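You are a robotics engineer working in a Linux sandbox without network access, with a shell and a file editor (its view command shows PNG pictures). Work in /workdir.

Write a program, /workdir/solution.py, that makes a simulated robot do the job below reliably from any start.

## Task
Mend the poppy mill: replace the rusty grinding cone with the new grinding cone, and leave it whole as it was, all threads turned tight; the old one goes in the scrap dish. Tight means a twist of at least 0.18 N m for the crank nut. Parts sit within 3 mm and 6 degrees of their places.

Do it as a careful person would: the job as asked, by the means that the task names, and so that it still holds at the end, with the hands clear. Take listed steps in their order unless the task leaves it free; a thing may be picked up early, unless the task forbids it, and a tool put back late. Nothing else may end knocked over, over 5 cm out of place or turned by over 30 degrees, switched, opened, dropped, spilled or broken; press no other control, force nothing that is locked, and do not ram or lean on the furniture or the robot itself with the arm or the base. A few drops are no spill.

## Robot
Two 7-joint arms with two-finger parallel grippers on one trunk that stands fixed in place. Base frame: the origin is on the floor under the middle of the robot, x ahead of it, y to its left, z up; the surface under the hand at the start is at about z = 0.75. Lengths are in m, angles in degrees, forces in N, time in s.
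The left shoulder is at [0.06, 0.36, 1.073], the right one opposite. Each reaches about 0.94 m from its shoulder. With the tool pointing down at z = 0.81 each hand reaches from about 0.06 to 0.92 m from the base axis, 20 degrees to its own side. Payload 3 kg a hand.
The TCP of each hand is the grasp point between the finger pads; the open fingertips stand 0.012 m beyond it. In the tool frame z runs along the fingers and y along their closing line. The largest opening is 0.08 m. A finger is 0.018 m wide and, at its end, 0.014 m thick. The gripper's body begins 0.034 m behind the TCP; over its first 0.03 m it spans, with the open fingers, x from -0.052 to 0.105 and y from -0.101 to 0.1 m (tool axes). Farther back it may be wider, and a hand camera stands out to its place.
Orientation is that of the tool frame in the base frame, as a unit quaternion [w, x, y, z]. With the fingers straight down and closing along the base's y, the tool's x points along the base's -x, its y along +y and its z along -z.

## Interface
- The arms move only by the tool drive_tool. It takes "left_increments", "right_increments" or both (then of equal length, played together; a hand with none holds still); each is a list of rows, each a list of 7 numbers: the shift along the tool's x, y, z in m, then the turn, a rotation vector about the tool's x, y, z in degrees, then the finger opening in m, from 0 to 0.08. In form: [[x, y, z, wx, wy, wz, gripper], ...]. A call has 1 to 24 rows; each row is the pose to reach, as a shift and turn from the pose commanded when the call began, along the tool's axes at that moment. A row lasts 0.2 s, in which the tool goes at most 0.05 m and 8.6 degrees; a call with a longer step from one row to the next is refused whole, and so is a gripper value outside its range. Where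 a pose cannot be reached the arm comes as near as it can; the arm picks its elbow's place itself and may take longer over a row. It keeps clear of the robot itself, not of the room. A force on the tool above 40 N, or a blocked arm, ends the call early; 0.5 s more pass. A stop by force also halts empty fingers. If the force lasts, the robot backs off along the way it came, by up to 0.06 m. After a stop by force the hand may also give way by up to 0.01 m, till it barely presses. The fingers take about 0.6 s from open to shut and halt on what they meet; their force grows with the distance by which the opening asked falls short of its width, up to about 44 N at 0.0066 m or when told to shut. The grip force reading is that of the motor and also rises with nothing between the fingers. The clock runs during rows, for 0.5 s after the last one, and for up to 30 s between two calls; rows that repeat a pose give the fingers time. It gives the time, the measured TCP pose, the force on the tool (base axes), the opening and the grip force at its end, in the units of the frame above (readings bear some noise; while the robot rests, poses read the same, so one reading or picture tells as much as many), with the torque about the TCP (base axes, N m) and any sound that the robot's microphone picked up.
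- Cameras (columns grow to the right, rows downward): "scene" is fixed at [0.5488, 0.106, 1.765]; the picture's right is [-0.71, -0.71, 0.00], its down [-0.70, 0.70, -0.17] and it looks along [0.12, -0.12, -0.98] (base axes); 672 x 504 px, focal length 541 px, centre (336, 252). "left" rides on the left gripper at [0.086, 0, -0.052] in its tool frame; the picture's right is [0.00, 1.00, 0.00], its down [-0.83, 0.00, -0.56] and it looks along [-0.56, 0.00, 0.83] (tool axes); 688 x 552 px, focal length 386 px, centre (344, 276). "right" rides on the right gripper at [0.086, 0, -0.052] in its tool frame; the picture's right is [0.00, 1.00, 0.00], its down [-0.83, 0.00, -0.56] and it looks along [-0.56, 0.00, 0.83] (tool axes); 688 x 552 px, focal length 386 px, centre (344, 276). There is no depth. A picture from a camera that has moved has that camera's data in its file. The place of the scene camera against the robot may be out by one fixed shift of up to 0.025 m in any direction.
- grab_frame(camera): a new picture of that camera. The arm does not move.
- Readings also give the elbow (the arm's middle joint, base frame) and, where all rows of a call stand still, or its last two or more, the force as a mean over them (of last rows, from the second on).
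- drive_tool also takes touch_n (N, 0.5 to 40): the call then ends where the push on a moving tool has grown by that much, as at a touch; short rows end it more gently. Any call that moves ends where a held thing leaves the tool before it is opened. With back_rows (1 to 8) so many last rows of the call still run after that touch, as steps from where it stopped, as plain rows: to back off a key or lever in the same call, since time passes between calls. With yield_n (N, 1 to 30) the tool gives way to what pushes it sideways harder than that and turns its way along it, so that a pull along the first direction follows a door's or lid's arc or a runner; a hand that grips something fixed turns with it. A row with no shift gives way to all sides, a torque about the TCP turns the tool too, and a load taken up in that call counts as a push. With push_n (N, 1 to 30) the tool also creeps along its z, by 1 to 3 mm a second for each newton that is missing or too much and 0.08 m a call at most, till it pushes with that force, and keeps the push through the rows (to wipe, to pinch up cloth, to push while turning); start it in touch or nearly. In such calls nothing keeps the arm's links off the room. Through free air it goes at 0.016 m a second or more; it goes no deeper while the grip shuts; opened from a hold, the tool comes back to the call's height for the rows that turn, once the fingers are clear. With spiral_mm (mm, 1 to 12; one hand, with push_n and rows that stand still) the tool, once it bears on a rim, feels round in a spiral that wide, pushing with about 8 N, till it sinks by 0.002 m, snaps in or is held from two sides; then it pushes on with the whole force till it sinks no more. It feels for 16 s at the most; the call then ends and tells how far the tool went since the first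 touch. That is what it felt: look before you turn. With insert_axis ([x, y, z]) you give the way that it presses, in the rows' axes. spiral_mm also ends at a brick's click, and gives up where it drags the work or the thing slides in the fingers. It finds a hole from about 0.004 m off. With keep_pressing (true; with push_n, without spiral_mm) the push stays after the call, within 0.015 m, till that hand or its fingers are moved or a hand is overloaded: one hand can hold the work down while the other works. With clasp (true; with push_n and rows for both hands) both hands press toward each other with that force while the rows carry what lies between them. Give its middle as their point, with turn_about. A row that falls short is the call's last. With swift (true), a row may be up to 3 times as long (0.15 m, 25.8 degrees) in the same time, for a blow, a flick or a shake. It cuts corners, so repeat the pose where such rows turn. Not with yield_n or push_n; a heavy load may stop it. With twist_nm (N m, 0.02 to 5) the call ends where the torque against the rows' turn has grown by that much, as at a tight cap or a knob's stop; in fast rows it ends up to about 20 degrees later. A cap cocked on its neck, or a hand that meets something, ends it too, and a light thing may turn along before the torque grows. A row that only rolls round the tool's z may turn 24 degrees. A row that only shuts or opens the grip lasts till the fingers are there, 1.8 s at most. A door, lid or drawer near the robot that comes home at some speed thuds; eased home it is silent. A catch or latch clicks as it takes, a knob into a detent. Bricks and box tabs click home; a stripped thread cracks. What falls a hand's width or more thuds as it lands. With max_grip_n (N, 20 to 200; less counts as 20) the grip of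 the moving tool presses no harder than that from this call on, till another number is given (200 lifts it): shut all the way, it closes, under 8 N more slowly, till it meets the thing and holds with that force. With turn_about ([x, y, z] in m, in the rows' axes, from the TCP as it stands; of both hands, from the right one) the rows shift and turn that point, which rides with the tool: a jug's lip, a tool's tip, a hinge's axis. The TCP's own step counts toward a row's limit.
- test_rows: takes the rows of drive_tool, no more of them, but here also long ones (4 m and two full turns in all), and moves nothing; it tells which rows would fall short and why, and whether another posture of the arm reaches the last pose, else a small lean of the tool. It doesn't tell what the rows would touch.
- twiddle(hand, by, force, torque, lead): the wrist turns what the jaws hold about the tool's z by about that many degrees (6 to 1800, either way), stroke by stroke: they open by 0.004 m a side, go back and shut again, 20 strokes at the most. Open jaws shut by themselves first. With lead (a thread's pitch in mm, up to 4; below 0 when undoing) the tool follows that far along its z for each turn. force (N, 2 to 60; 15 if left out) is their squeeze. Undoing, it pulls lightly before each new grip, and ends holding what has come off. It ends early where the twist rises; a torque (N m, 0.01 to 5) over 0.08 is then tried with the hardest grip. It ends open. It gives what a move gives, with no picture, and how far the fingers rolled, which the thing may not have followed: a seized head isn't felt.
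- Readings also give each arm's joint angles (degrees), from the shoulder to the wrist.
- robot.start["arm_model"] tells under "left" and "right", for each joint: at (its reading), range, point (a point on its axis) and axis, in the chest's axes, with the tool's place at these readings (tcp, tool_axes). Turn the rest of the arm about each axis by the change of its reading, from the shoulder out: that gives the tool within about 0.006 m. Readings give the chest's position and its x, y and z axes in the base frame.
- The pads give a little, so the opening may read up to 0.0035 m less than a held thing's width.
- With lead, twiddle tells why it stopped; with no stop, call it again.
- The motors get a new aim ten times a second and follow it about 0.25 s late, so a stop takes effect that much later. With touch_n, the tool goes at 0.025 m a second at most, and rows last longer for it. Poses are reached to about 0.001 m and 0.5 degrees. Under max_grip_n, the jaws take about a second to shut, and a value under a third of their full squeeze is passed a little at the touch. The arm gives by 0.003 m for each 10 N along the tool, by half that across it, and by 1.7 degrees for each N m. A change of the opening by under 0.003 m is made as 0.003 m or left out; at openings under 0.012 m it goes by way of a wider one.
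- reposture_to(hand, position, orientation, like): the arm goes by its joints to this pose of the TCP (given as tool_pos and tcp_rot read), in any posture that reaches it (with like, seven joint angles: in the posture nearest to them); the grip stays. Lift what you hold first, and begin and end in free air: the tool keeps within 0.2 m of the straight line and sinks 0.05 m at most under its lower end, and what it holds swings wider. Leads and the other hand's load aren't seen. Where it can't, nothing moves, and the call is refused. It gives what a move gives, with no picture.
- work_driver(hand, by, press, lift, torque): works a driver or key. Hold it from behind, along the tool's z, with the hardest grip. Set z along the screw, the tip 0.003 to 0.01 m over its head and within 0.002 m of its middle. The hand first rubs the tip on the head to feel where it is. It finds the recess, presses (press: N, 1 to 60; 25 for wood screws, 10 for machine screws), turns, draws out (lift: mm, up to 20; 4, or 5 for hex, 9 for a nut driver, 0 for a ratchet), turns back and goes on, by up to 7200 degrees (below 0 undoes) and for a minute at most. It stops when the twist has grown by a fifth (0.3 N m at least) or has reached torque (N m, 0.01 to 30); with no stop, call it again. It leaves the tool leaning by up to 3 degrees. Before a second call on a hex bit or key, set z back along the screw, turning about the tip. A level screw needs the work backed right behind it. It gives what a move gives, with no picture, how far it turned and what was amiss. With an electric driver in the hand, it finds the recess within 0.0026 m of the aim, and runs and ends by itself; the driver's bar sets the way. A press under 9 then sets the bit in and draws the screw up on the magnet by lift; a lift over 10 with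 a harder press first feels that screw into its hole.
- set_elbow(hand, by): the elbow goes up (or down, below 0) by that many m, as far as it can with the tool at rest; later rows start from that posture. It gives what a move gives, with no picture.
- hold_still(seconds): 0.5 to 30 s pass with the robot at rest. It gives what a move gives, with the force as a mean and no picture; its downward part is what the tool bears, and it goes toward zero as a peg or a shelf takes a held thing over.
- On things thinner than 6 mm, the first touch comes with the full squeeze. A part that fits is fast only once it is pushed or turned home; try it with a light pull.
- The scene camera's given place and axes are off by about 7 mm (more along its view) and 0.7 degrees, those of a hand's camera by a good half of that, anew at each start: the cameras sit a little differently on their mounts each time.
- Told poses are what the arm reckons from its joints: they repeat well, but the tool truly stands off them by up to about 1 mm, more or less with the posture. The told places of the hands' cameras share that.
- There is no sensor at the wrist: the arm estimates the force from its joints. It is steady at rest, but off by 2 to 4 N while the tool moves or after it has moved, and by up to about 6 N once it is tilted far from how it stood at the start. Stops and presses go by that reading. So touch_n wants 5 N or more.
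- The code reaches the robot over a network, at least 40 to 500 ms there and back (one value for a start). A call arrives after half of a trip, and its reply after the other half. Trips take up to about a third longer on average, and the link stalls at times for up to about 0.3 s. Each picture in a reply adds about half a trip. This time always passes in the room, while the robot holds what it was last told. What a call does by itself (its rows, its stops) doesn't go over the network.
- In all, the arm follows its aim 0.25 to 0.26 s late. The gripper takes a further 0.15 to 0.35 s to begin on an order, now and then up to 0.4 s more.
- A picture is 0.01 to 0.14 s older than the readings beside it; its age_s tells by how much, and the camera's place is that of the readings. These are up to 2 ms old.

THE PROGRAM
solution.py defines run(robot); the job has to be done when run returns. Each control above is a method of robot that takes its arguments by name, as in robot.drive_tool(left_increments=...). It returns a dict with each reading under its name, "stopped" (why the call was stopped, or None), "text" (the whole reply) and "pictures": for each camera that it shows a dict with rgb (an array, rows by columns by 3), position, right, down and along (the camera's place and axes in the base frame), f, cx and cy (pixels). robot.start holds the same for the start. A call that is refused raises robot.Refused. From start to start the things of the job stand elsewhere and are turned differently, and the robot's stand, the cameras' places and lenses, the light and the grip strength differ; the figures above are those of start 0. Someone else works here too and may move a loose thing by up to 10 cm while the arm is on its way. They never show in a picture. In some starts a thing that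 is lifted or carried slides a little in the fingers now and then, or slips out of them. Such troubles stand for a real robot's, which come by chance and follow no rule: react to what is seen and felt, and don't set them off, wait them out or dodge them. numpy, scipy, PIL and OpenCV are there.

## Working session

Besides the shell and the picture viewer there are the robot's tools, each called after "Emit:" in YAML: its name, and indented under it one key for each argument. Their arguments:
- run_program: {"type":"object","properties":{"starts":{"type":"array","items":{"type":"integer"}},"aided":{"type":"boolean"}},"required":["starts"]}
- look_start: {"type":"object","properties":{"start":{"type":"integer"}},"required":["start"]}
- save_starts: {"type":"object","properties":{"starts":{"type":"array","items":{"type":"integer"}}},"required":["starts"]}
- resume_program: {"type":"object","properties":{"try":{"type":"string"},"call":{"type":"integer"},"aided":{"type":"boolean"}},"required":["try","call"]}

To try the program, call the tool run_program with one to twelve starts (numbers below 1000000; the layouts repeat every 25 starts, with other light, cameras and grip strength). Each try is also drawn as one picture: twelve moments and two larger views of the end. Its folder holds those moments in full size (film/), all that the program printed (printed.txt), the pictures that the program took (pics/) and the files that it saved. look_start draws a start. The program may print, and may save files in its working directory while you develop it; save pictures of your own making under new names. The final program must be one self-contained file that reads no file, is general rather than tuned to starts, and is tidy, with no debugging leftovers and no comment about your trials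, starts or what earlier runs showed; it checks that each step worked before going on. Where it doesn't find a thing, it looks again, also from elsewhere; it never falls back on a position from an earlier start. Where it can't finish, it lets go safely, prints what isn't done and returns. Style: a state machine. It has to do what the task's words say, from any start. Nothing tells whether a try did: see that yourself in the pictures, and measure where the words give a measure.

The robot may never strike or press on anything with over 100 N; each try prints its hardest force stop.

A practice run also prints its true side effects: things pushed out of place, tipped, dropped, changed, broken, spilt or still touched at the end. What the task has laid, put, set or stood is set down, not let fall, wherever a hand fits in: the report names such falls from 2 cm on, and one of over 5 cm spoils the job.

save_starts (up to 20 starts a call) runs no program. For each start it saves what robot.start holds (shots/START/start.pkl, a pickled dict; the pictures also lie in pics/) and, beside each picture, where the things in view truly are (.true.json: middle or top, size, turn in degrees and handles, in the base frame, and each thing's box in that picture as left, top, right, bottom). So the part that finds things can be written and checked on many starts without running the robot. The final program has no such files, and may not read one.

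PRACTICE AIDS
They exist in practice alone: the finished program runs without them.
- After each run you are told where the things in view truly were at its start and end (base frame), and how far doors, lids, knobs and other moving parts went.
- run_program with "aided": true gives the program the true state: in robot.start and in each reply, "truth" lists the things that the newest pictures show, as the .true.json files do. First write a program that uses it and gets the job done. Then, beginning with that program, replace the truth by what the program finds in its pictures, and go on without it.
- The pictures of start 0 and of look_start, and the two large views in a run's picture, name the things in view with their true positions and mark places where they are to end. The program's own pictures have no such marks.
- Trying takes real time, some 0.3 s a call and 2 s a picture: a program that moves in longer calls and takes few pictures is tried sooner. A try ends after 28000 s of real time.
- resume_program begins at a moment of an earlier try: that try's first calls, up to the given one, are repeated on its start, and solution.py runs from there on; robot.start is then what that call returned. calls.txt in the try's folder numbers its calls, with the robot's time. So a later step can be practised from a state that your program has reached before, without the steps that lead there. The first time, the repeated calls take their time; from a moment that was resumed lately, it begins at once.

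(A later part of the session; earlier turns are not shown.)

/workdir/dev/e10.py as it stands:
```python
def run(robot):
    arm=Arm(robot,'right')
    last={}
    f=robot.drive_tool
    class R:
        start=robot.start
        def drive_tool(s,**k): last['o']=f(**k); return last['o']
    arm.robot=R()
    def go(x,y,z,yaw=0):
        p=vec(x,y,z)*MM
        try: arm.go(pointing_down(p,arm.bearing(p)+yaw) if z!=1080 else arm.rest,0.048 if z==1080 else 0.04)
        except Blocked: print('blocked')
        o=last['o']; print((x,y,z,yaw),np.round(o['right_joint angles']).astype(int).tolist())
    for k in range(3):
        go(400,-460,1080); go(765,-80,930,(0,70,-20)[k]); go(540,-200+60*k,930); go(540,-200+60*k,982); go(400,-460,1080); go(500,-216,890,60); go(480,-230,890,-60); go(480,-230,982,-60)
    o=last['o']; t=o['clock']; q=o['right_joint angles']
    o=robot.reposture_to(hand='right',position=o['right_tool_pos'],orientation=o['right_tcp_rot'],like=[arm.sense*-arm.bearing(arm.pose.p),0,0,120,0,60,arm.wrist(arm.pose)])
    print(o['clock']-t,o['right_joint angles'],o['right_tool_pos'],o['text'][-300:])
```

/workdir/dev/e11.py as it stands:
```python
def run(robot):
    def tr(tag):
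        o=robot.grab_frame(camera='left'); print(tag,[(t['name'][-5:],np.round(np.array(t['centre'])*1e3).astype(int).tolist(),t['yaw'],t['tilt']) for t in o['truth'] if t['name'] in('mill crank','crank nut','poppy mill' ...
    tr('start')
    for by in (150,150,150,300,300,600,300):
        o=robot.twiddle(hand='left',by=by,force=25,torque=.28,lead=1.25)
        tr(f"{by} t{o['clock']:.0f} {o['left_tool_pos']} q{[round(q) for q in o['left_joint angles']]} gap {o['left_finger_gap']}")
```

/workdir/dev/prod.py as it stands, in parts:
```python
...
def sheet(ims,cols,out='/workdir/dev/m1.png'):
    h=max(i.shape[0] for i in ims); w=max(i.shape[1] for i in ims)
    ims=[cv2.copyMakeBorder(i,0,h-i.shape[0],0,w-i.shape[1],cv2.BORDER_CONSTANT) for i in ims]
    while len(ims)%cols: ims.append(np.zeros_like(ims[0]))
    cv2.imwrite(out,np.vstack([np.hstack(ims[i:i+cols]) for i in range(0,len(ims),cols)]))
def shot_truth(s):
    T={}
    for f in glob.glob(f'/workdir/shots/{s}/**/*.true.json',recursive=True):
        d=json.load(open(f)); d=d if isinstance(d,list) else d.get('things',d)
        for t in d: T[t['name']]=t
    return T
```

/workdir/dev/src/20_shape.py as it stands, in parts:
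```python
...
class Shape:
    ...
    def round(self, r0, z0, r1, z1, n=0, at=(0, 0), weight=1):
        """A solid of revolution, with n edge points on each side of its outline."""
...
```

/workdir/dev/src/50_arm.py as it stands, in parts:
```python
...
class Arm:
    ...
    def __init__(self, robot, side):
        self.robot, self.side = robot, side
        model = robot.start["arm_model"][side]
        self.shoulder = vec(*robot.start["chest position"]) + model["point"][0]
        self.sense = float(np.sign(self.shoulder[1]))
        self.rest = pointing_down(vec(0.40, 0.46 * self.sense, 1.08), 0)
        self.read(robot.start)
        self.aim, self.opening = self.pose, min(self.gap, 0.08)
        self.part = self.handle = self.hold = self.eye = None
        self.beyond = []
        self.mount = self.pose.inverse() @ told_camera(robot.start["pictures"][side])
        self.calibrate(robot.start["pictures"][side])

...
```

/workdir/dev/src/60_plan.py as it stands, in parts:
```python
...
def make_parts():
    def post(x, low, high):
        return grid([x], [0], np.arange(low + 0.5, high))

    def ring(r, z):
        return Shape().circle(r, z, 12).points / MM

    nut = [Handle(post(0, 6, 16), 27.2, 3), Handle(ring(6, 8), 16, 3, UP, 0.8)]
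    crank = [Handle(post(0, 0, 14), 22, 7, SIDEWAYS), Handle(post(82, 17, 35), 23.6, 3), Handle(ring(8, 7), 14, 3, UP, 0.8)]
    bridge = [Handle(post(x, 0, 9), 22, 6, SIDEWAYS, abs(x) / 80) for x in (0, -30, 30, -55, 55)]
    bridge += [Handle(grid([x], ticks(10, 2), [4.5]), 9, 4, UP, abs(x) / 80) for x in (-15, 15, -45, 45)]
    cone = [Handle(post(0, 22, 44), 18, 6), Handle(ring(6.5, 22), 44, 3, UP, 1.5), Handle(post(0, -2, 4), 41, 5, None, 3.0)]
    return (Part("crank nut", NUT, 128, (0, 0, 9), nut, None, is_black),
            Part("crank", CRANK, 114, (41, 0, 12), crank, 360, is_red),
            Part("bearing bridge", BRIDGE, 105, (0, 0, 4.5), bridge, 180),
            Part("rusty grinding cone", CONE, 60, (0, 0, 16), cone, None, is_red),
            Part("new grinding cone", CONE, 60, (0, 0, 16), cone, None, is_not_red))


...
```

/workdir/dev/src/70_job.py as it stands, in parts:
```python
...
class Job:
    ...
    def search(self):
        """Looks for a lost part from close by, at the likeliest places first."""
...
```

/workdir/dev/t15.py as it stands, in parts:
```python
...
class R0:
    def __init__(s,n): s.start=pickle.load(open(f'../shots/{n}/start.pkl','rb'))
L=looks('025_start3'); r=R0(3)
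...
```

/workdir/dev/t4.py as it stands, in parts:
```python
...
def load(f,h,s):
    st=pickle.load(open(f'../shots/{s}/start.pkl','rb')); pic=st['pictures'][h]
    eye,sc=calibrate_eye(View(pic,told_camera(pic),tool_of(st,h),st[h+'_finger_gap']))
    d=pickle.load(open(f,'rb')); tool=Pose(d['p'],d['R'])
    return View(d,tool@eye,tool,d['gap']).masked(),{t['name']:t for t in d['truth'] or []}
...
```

View /workdir/runs/026_start27/film.png

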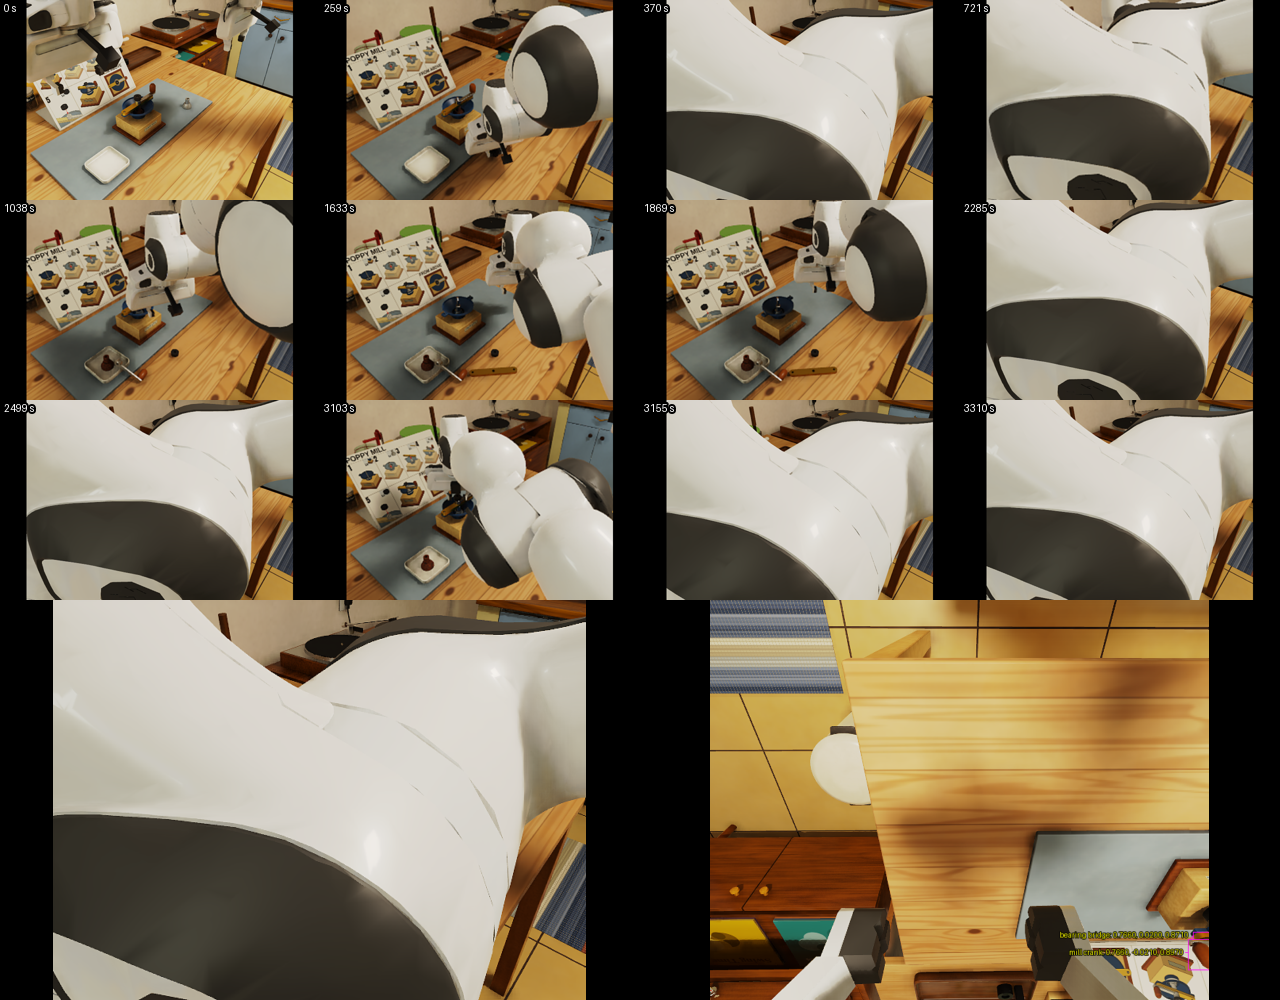

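```bash
cd /workdir; ls shots | sort -n | tr '\n' ' '; echo; python - <<'E'
import json,glob,re
import numpy as np
rows={}
for f in glob.glob('shots/*/pics/*scene*.json')+glob.glob('runs/02[56]*/pics/000_scene.json'):
    if 'true' in f: continue
    d=json.load(open(f)); n=int(re.search(r'(?:shots/|start)(\d+)',f).group(1))
    rows[n]=d
print(rows[0].keys())
for n in sorted(rows):
    d=rows[n]; print(n,np.round(d['position'],2),np.round(d['along'],2),round(d['f']))
E
```

```text
0 1 2 3 4 5 6 7 8 9 10 11 12 13 14 15 16 17 18 19 20 21 22 23 24 
dict_keys(['position', 'right', 'down', 'along', 'f', 'cx', 'cy', 'age_s'])
0 [0.55 0.11 1.76] [ 0.12 -0.12 -0.98] 541
1 [ 0.59 -0.06  1.74] [ 0.14  0.   -0.99] 607
2 [0.55 0.16 1.72] [ 0.19 -0.21 -0.96] 656
3 [ 0.53 -0.16  1.75] [ 0.24  0.18 -0.96] 692
4 [ 0.44 -0.2   1.72] [ 0.3   0.19 -0.94] 610
5 [ 0.39 -0.11  1.72] [ 0.33  0.09 -0.94] 587
6 [0.53 0.08 1.73] [ 0.21  0.03 -0.98] 594
7 [ 0.46 -0.02  1.74] [ 0.25  0.1  -0.96] 549
8 [ 0.51 -0.02  1.72] [ 0.26  0.19 -0.94] 608
9 [ 0.44 -0.11  2.05] [ 0.22  0.14 -0.97] 692
10 [0.37 0.29 2.04] [ 0.28 -0.25 -0.93] 692
11 [0.56 0.06 1.76] [ 0.13 -0.16 -0.98] 562
12 [ 0.5  -0.12  1.75] [ 0.29  0.12 -0.95] 692
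13 [0.57 0.23 1.72] [ 0.13 -0.35 -0.93] 690
14 [0.47 0.   1.71] [ 0.28  0.01 -0.96] 621
15 [ 0.54 -0.03  1.76] [ 0.18 -0.03 -0.98] 579
16 [0.43 0.07 1.71] [ 0.29 -0.15 -0.95] 557
17 [ 0.57 -0.02  1.76] [ 0.14 -0.08 -0.99] 529
18 [ 0.57 -0.17  1.75] [ 0.12  0.18 -0.98] 583
19 [0.45 0.42 2.03] [ 0.21 -0.32 -0.92] 692
20 [0.54 0.06 1.75] [ 0.16  0.07 -0.99] 548
21 [ 0.58 -0.17  1.74] [ 0.16  0.21 -0.97] 681
22 [0.56 0.23 1.7 ] [ 0.18 -0.37 -0.91] 692
23 [0.53 0.23 1.73] [ 0.23 -0.25 -0.94] 692
24 [ 0.42 -0.04  1.69] [ 0.36  0.   -0.93] 672
25 [0.57 0.11 1.76] [ 0.13 -0.17 -0.98] 641
27 [0.25 0.51 1.38] [ 0.53 -0.63 -0.57] 603
29 [0.5  0.1  1.74] [ 0.22 -0.19 -0.96] 563
31 [0.59 0.12 1.74] [ 0.19 -0.08 -0.98] 667
32 [0.49 0.22 1.73] [ 0.26 -0.25 -0.93] 692
35 [0.41 0.06 1.72] [ 0.34 -0.05 -0.94] 633
37 [ 0.48 -0.25  1.75] [ 0.23  0.21 -0.95] 619
38 [ 0.41 -0.08  1.73] [ 0.3   0.05 -0.95] 585
39 [0.54 0.13 1.72] [ 0.21 -0.19 -0.96] 666
44 [0.42 0.12 1.72] [ 0.37 -0.17 -0.91] 689
45 [0.48 0.2  1.73] [ 0.29 -0.14 -0.95] 626
```

Emit:
save_starts:
  starts: [27,101,102,103,104,105,106,107,108,109,110,111,112,113,114,115,116,117,118,119]

```text
shots/27: start.pkl, pics/000_scene.true.json, pics/000_right.true.json, pics/000_left.true.json
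shots/101: start.pkl, pics/000_scene.true.json, pics/000_right.true.json, pics/000_left.true.json
shots/102: start.pkl, pics/000_scene.true.json, pics/000_right.true.json, pics/000_left.true.json
shots/103: start.pkl, pics/000_scene.true.json, pics/000_right.true.json, pics/000_left.true.json
shots/104: start.pkl, pics/000_scene.true.json, pics/000_right.true.json, pics/000_left.true.json
shots/105: start.pkl, pics/000_scene.true.json, pics/000_right.true.json, pics/000_left.true.json
shots/106: start.pkl, pics/000_scene.true.json, pics/000_right.true.json, pics/000_left.true.json
shots/107: start.pkl, pics/000_scene.true.json, pics/000_right.true.json, pics/000_left.true.json
shots/108: start.pkl, pics/000_scene.true.json, pics/000_right.true.json, pics/000_left.true.json
shots/109: start.pkl, pics/000_scene.true.json, pics/000_right.true.json, pics/000_left.true.json
shots/110: start.pkl, pics/000_scene.true.json, pics/000_right.true.json, pics/000_left.true.json
shots/111: start.pkl, pics/000_scene.true.json, pics/000_right.true.json, pics/000_left.true.json
shots/112: start.pkl, pics/000_scene.true.json, pics/000_right.true.json, pics/000_left.true.json
shots/113: start.pkl, pics/000_scene.true.json, pics/000_right.true.json, pics/000_left.true.json
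shots/114: start.pkl, pics/000_scene.true.json, pics/000_right.true.json, pics/000_left.true.json
shots/115: start.pkl, pics/000_scene.true.json, pics/000_right.true.json, pics/000_left.true.json
shots/116: start.pkl, pics/000_scene.true.json, pics/000_right.true.json, pics/000_left.true.json
shots/117: start.pkl, pics/000_scene.true.json, pics/000_right.true.json, pics/000_left.true.json
shots/118: start.pkl, pics/000_scene.true.json, pics/000_right.true.json, pics/000_left.true.json
shots/119: start.pkl, pics/000_scene.true.json, pics/000_right.true.json, pics/000_left.true.json
```

Emit:
save_starts:
  starts: [120,121,122,123,124,125,126,127,128,129,130,131,132,133,134,135,136,137,138,139]

```text
shots/120: start.pkl, pics/000_scene.true.json, pics/000_right.true.json, pics/000_left.true.json
shots/121: start.pkl, pics/000_scene.true.json, pics/000_right.true.json, pics/000_left.true.json
shots/122: start.pkl, pics/000_scene.true.json, pics/000_right.true.json, pics/000_left.true.json
shots/123: start.pkl, pics/000_scene.true.json, pics/000_right.true.json, pics/000_left.true.json
shots/124: start.pkl, pics/000_scene.true.json, pics/000_right.true.json, pics/000_left.true.json
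shots/125: start.pkl, pics/000_scene.true.json, pics/000_right.true.json, pics/000_left.true.json
shots/126: start.pkl, pics/000_scene.true.json, pics/000_right.true.json, pics/000_left.true.json
shots/127: start.pkl, pics/000_scene.true.json, pics/000_right.true.json, pics/000_left.true.json
shots/128: start.pkl, pics/000_scene.true.json, pics/000_right.true.json, pics/000_left.true.json
shots/129: start.pkl, pics/000_scene.true.json, pics/000_right.true.json, pics/000_left.true.json
shots/130: start.pkl, pics/000_scene.true.json, pics/000_right.true.json, pics/000_left.true.json
shots/131: start.pkl, pics/000_scene.true.json, pics/000_right.true.json, pics/000_left.true.json
shots/132: start.pkl, pics/000_scene.true.json, pics/000_right.true.json, pics/000_left.true.json
shots/133: start.pkl, pics/000_scene.true.json, pics/000_right.true.json, pics/000_left.true.json
shots/134: start.pkl, pics/000_scene.true.json, pics/000_right.true.json, pics/000_left.true.json
shots/135: start.pkl, pics/000_scene.true.json, pics/000_right.true.json, pics/000_left.true.json
shots/136: start.pkl, pics/000_scene.true.json, pics/000_right.true.json, pics/000_left.true.json
shots/137: start.pkl, pics/000_scene.true.json, pics/000_right.true.json, pics/000_left.true.json
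shots/138: start.pkl, pics/000_scene.true.json, pics/000_right.true.json, pics/000_left.true.json
shots/139: start.pkl, pics/000_scene.true.json, pics/000_right.true.json, pics/000_left.true.json
```

Emit:
save_starts:
  starts: [140,141,142,143,144,145,146,147,148,149,150,151,152,153,154,155,156,157,158,159]

```text
shots/140: start.pkl, pics/000_scene.true.json, pics/000_right.true.json, pics/000_left.true.json
shots/141: start.pkl, pics/000_scene.true.json, pics/000_right.true.json, pics/000_left.true.json
shots/142: start.pkl, pics/000_scene.true.json, pics/000_right.true.json, pics/000_left.true.json
shots/143: start.pkl, pics/000_scene.true.json, pics/000_right.true.json, pics/000_left.true.json
shots/144: start.pkl, pics/000_scene.true.json, pics/000_right.true.json, pics/000_left.true.json
shots/145: start.pkl, pics/000_scene.true.json, pics/000_right.true.json, pics/000_left.true.json
shots/146: start.pkl, pics/000_scene.true.json, pics/000_right.true.json, pics/000_left.true.json
shots/147: start.pkl, pics/000_scene.true.json, pics/000_right.true.json, pics/000_left.true.json
shots/148: start.pkl, pics/000_scene.true.json, pics/000_right.true.json, pics/000_left.true.json
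shots/149: start.pkl, pics/000_scene.true.json, pics/000_right.true.json, pics/000_left.true.json
shots/150: start.pkl, pics/000_scene.true.json, pics/000_right.true.json, pics/000_left.true.json
shots/151: start.pkl, pics/000_scene.true.json, pics/000_right.true.json, pics/000_left.true.json
shots/152: start.pkl, pics/000_scene.true.json, pics/000_right.true.json, pics/000_left.true.json
shots/153: start.pkl, pics/000_scene.true.json, pics/000_right.true.json, pics/000_left.true.json
shots/154: start.pkl, pics/000_scene.true.json, pics/000_right.true.json, pics/000_left.true.json
shots/155: start.pkl, pics/000_scene.true.json, pics/000_right.true.json, pics/000_left.true.json
shots/156: start.pkl, pics/000_scene.true.json, pics/000_right.true.json, pics/000_left.true.json
shots/157: start.pkl, pics/000_scene.true.json, pics/000_right.true.json, pics/000_left.true.json
shots/158: start.pkl, pics/000_scene.true.json, pics/000_right.true.json, pics/000_left.true.json
shots/159: start.pkl, pics/000_scene.true.json, pics/000_right.true.json, pics/000_left.true.json
```

```bash
cd /workdir/dev; python - <<'E'
from prod import *
ims=[]
for n in [27]+list(range(101,160)):
    s=pickle.load(open(f'../shots/{n}/start.pkl','rb')); d=s['pictures']['scene']; T=shot_truth(n)
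    if d['position'][2]<1.65 or d['position'][2]>1.85: print(n,np.round(d['position'],2),np.round(d['along'],2),round(d['f']),T.get('crank nut',{}).get('centre'),T.get('grinding cone',{}).get('centre'),np.round(s['left_tool_pos'],2),np.round(s['right_tool_pos'],2))
    im=cv2.resize(np.asarray(d['rgb'])[:,:,::-1].copy(),(180,135),interpolation=cv2.INTER_AREA); cv2.putText(im,str(n),(2,12),0,0.45,(0,255,0),1); ims.append(im)
sheet(ims,10)
E
```

```text
27 [0.25 0.51 1.38] [ 0.53 -0.63 -0.57] 603 [0.765, 0.02, 0.898] [0.696, -0.208, 0.784] [0.62 0.31 1.16] [ 0.52 -0.16  1.12]
111 [0.38 0.19 2.05] [ 0.26 -0.26 -0.93] 692 [0.765, -0.08, 0.898] [0.651, -0.26, 0.784] [0.5  0.12 1.12] [ 0.59 -0.28  1.09]
114 [0.41 0.33 2.02] [ 0.26 -0.3  -0.92] 692 [0.765, 0.02, 0.898] [0.698, -0.209, 0.784] [0.57 0.23 1.06] [ 0.51 -0.16  1.1 ]
122 [ 0.4  -0.3   2.04] [ 0.28  0.24 -0.93] 692 [0.765, -0.08, 0.898] [0.685, -0.249, 0.784] [0.68 0.16 1.1 ] [ 0.52 -0.33  1.08]
130 [0.25 0.05 2.06] [ 0.37 -0.06 -0.93] 692 [0.765, -0.08, 0.898] [0.645, -0.118, 0.784] [0.62 0.25 1.15] [ 0.49 -0.28  1.13]
134 [0.55 0.52 1.57] [ 0.22 -0.54 -0.81] 650 [0.765, 0.02, 0.898] [0.727, -0.151, 0.784] [0.48 0.25 1.07] [ 0.55 -0.18  1.11]
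145 [0.4  0.4  2.03] [ 0.27 -0.28 -0.92] 692 [0.765, 0.07, 0.898] [0.647, 0.032, 0.784] [0.45 0.24 1.08] [ 0.55 -0.18  1.07]
157 [ 0.33 -0.08  2.05] [ 0.3   0.09 -0.95] 692 [0.765, 0.02, 0.898] [0.642, -0.051, 0.784] [0.53 0.23 1.09] [ 0.48 -0.21  1.11]
159 [0.45 0.09 2.09] [ 0.21 -0.07 -0.97] 692 [0.765, 0.02, 0.898] [0.727, -0.151, 0.784] [0.59 0.31 1.06] [ 0.56 -0.26  1.17]
```

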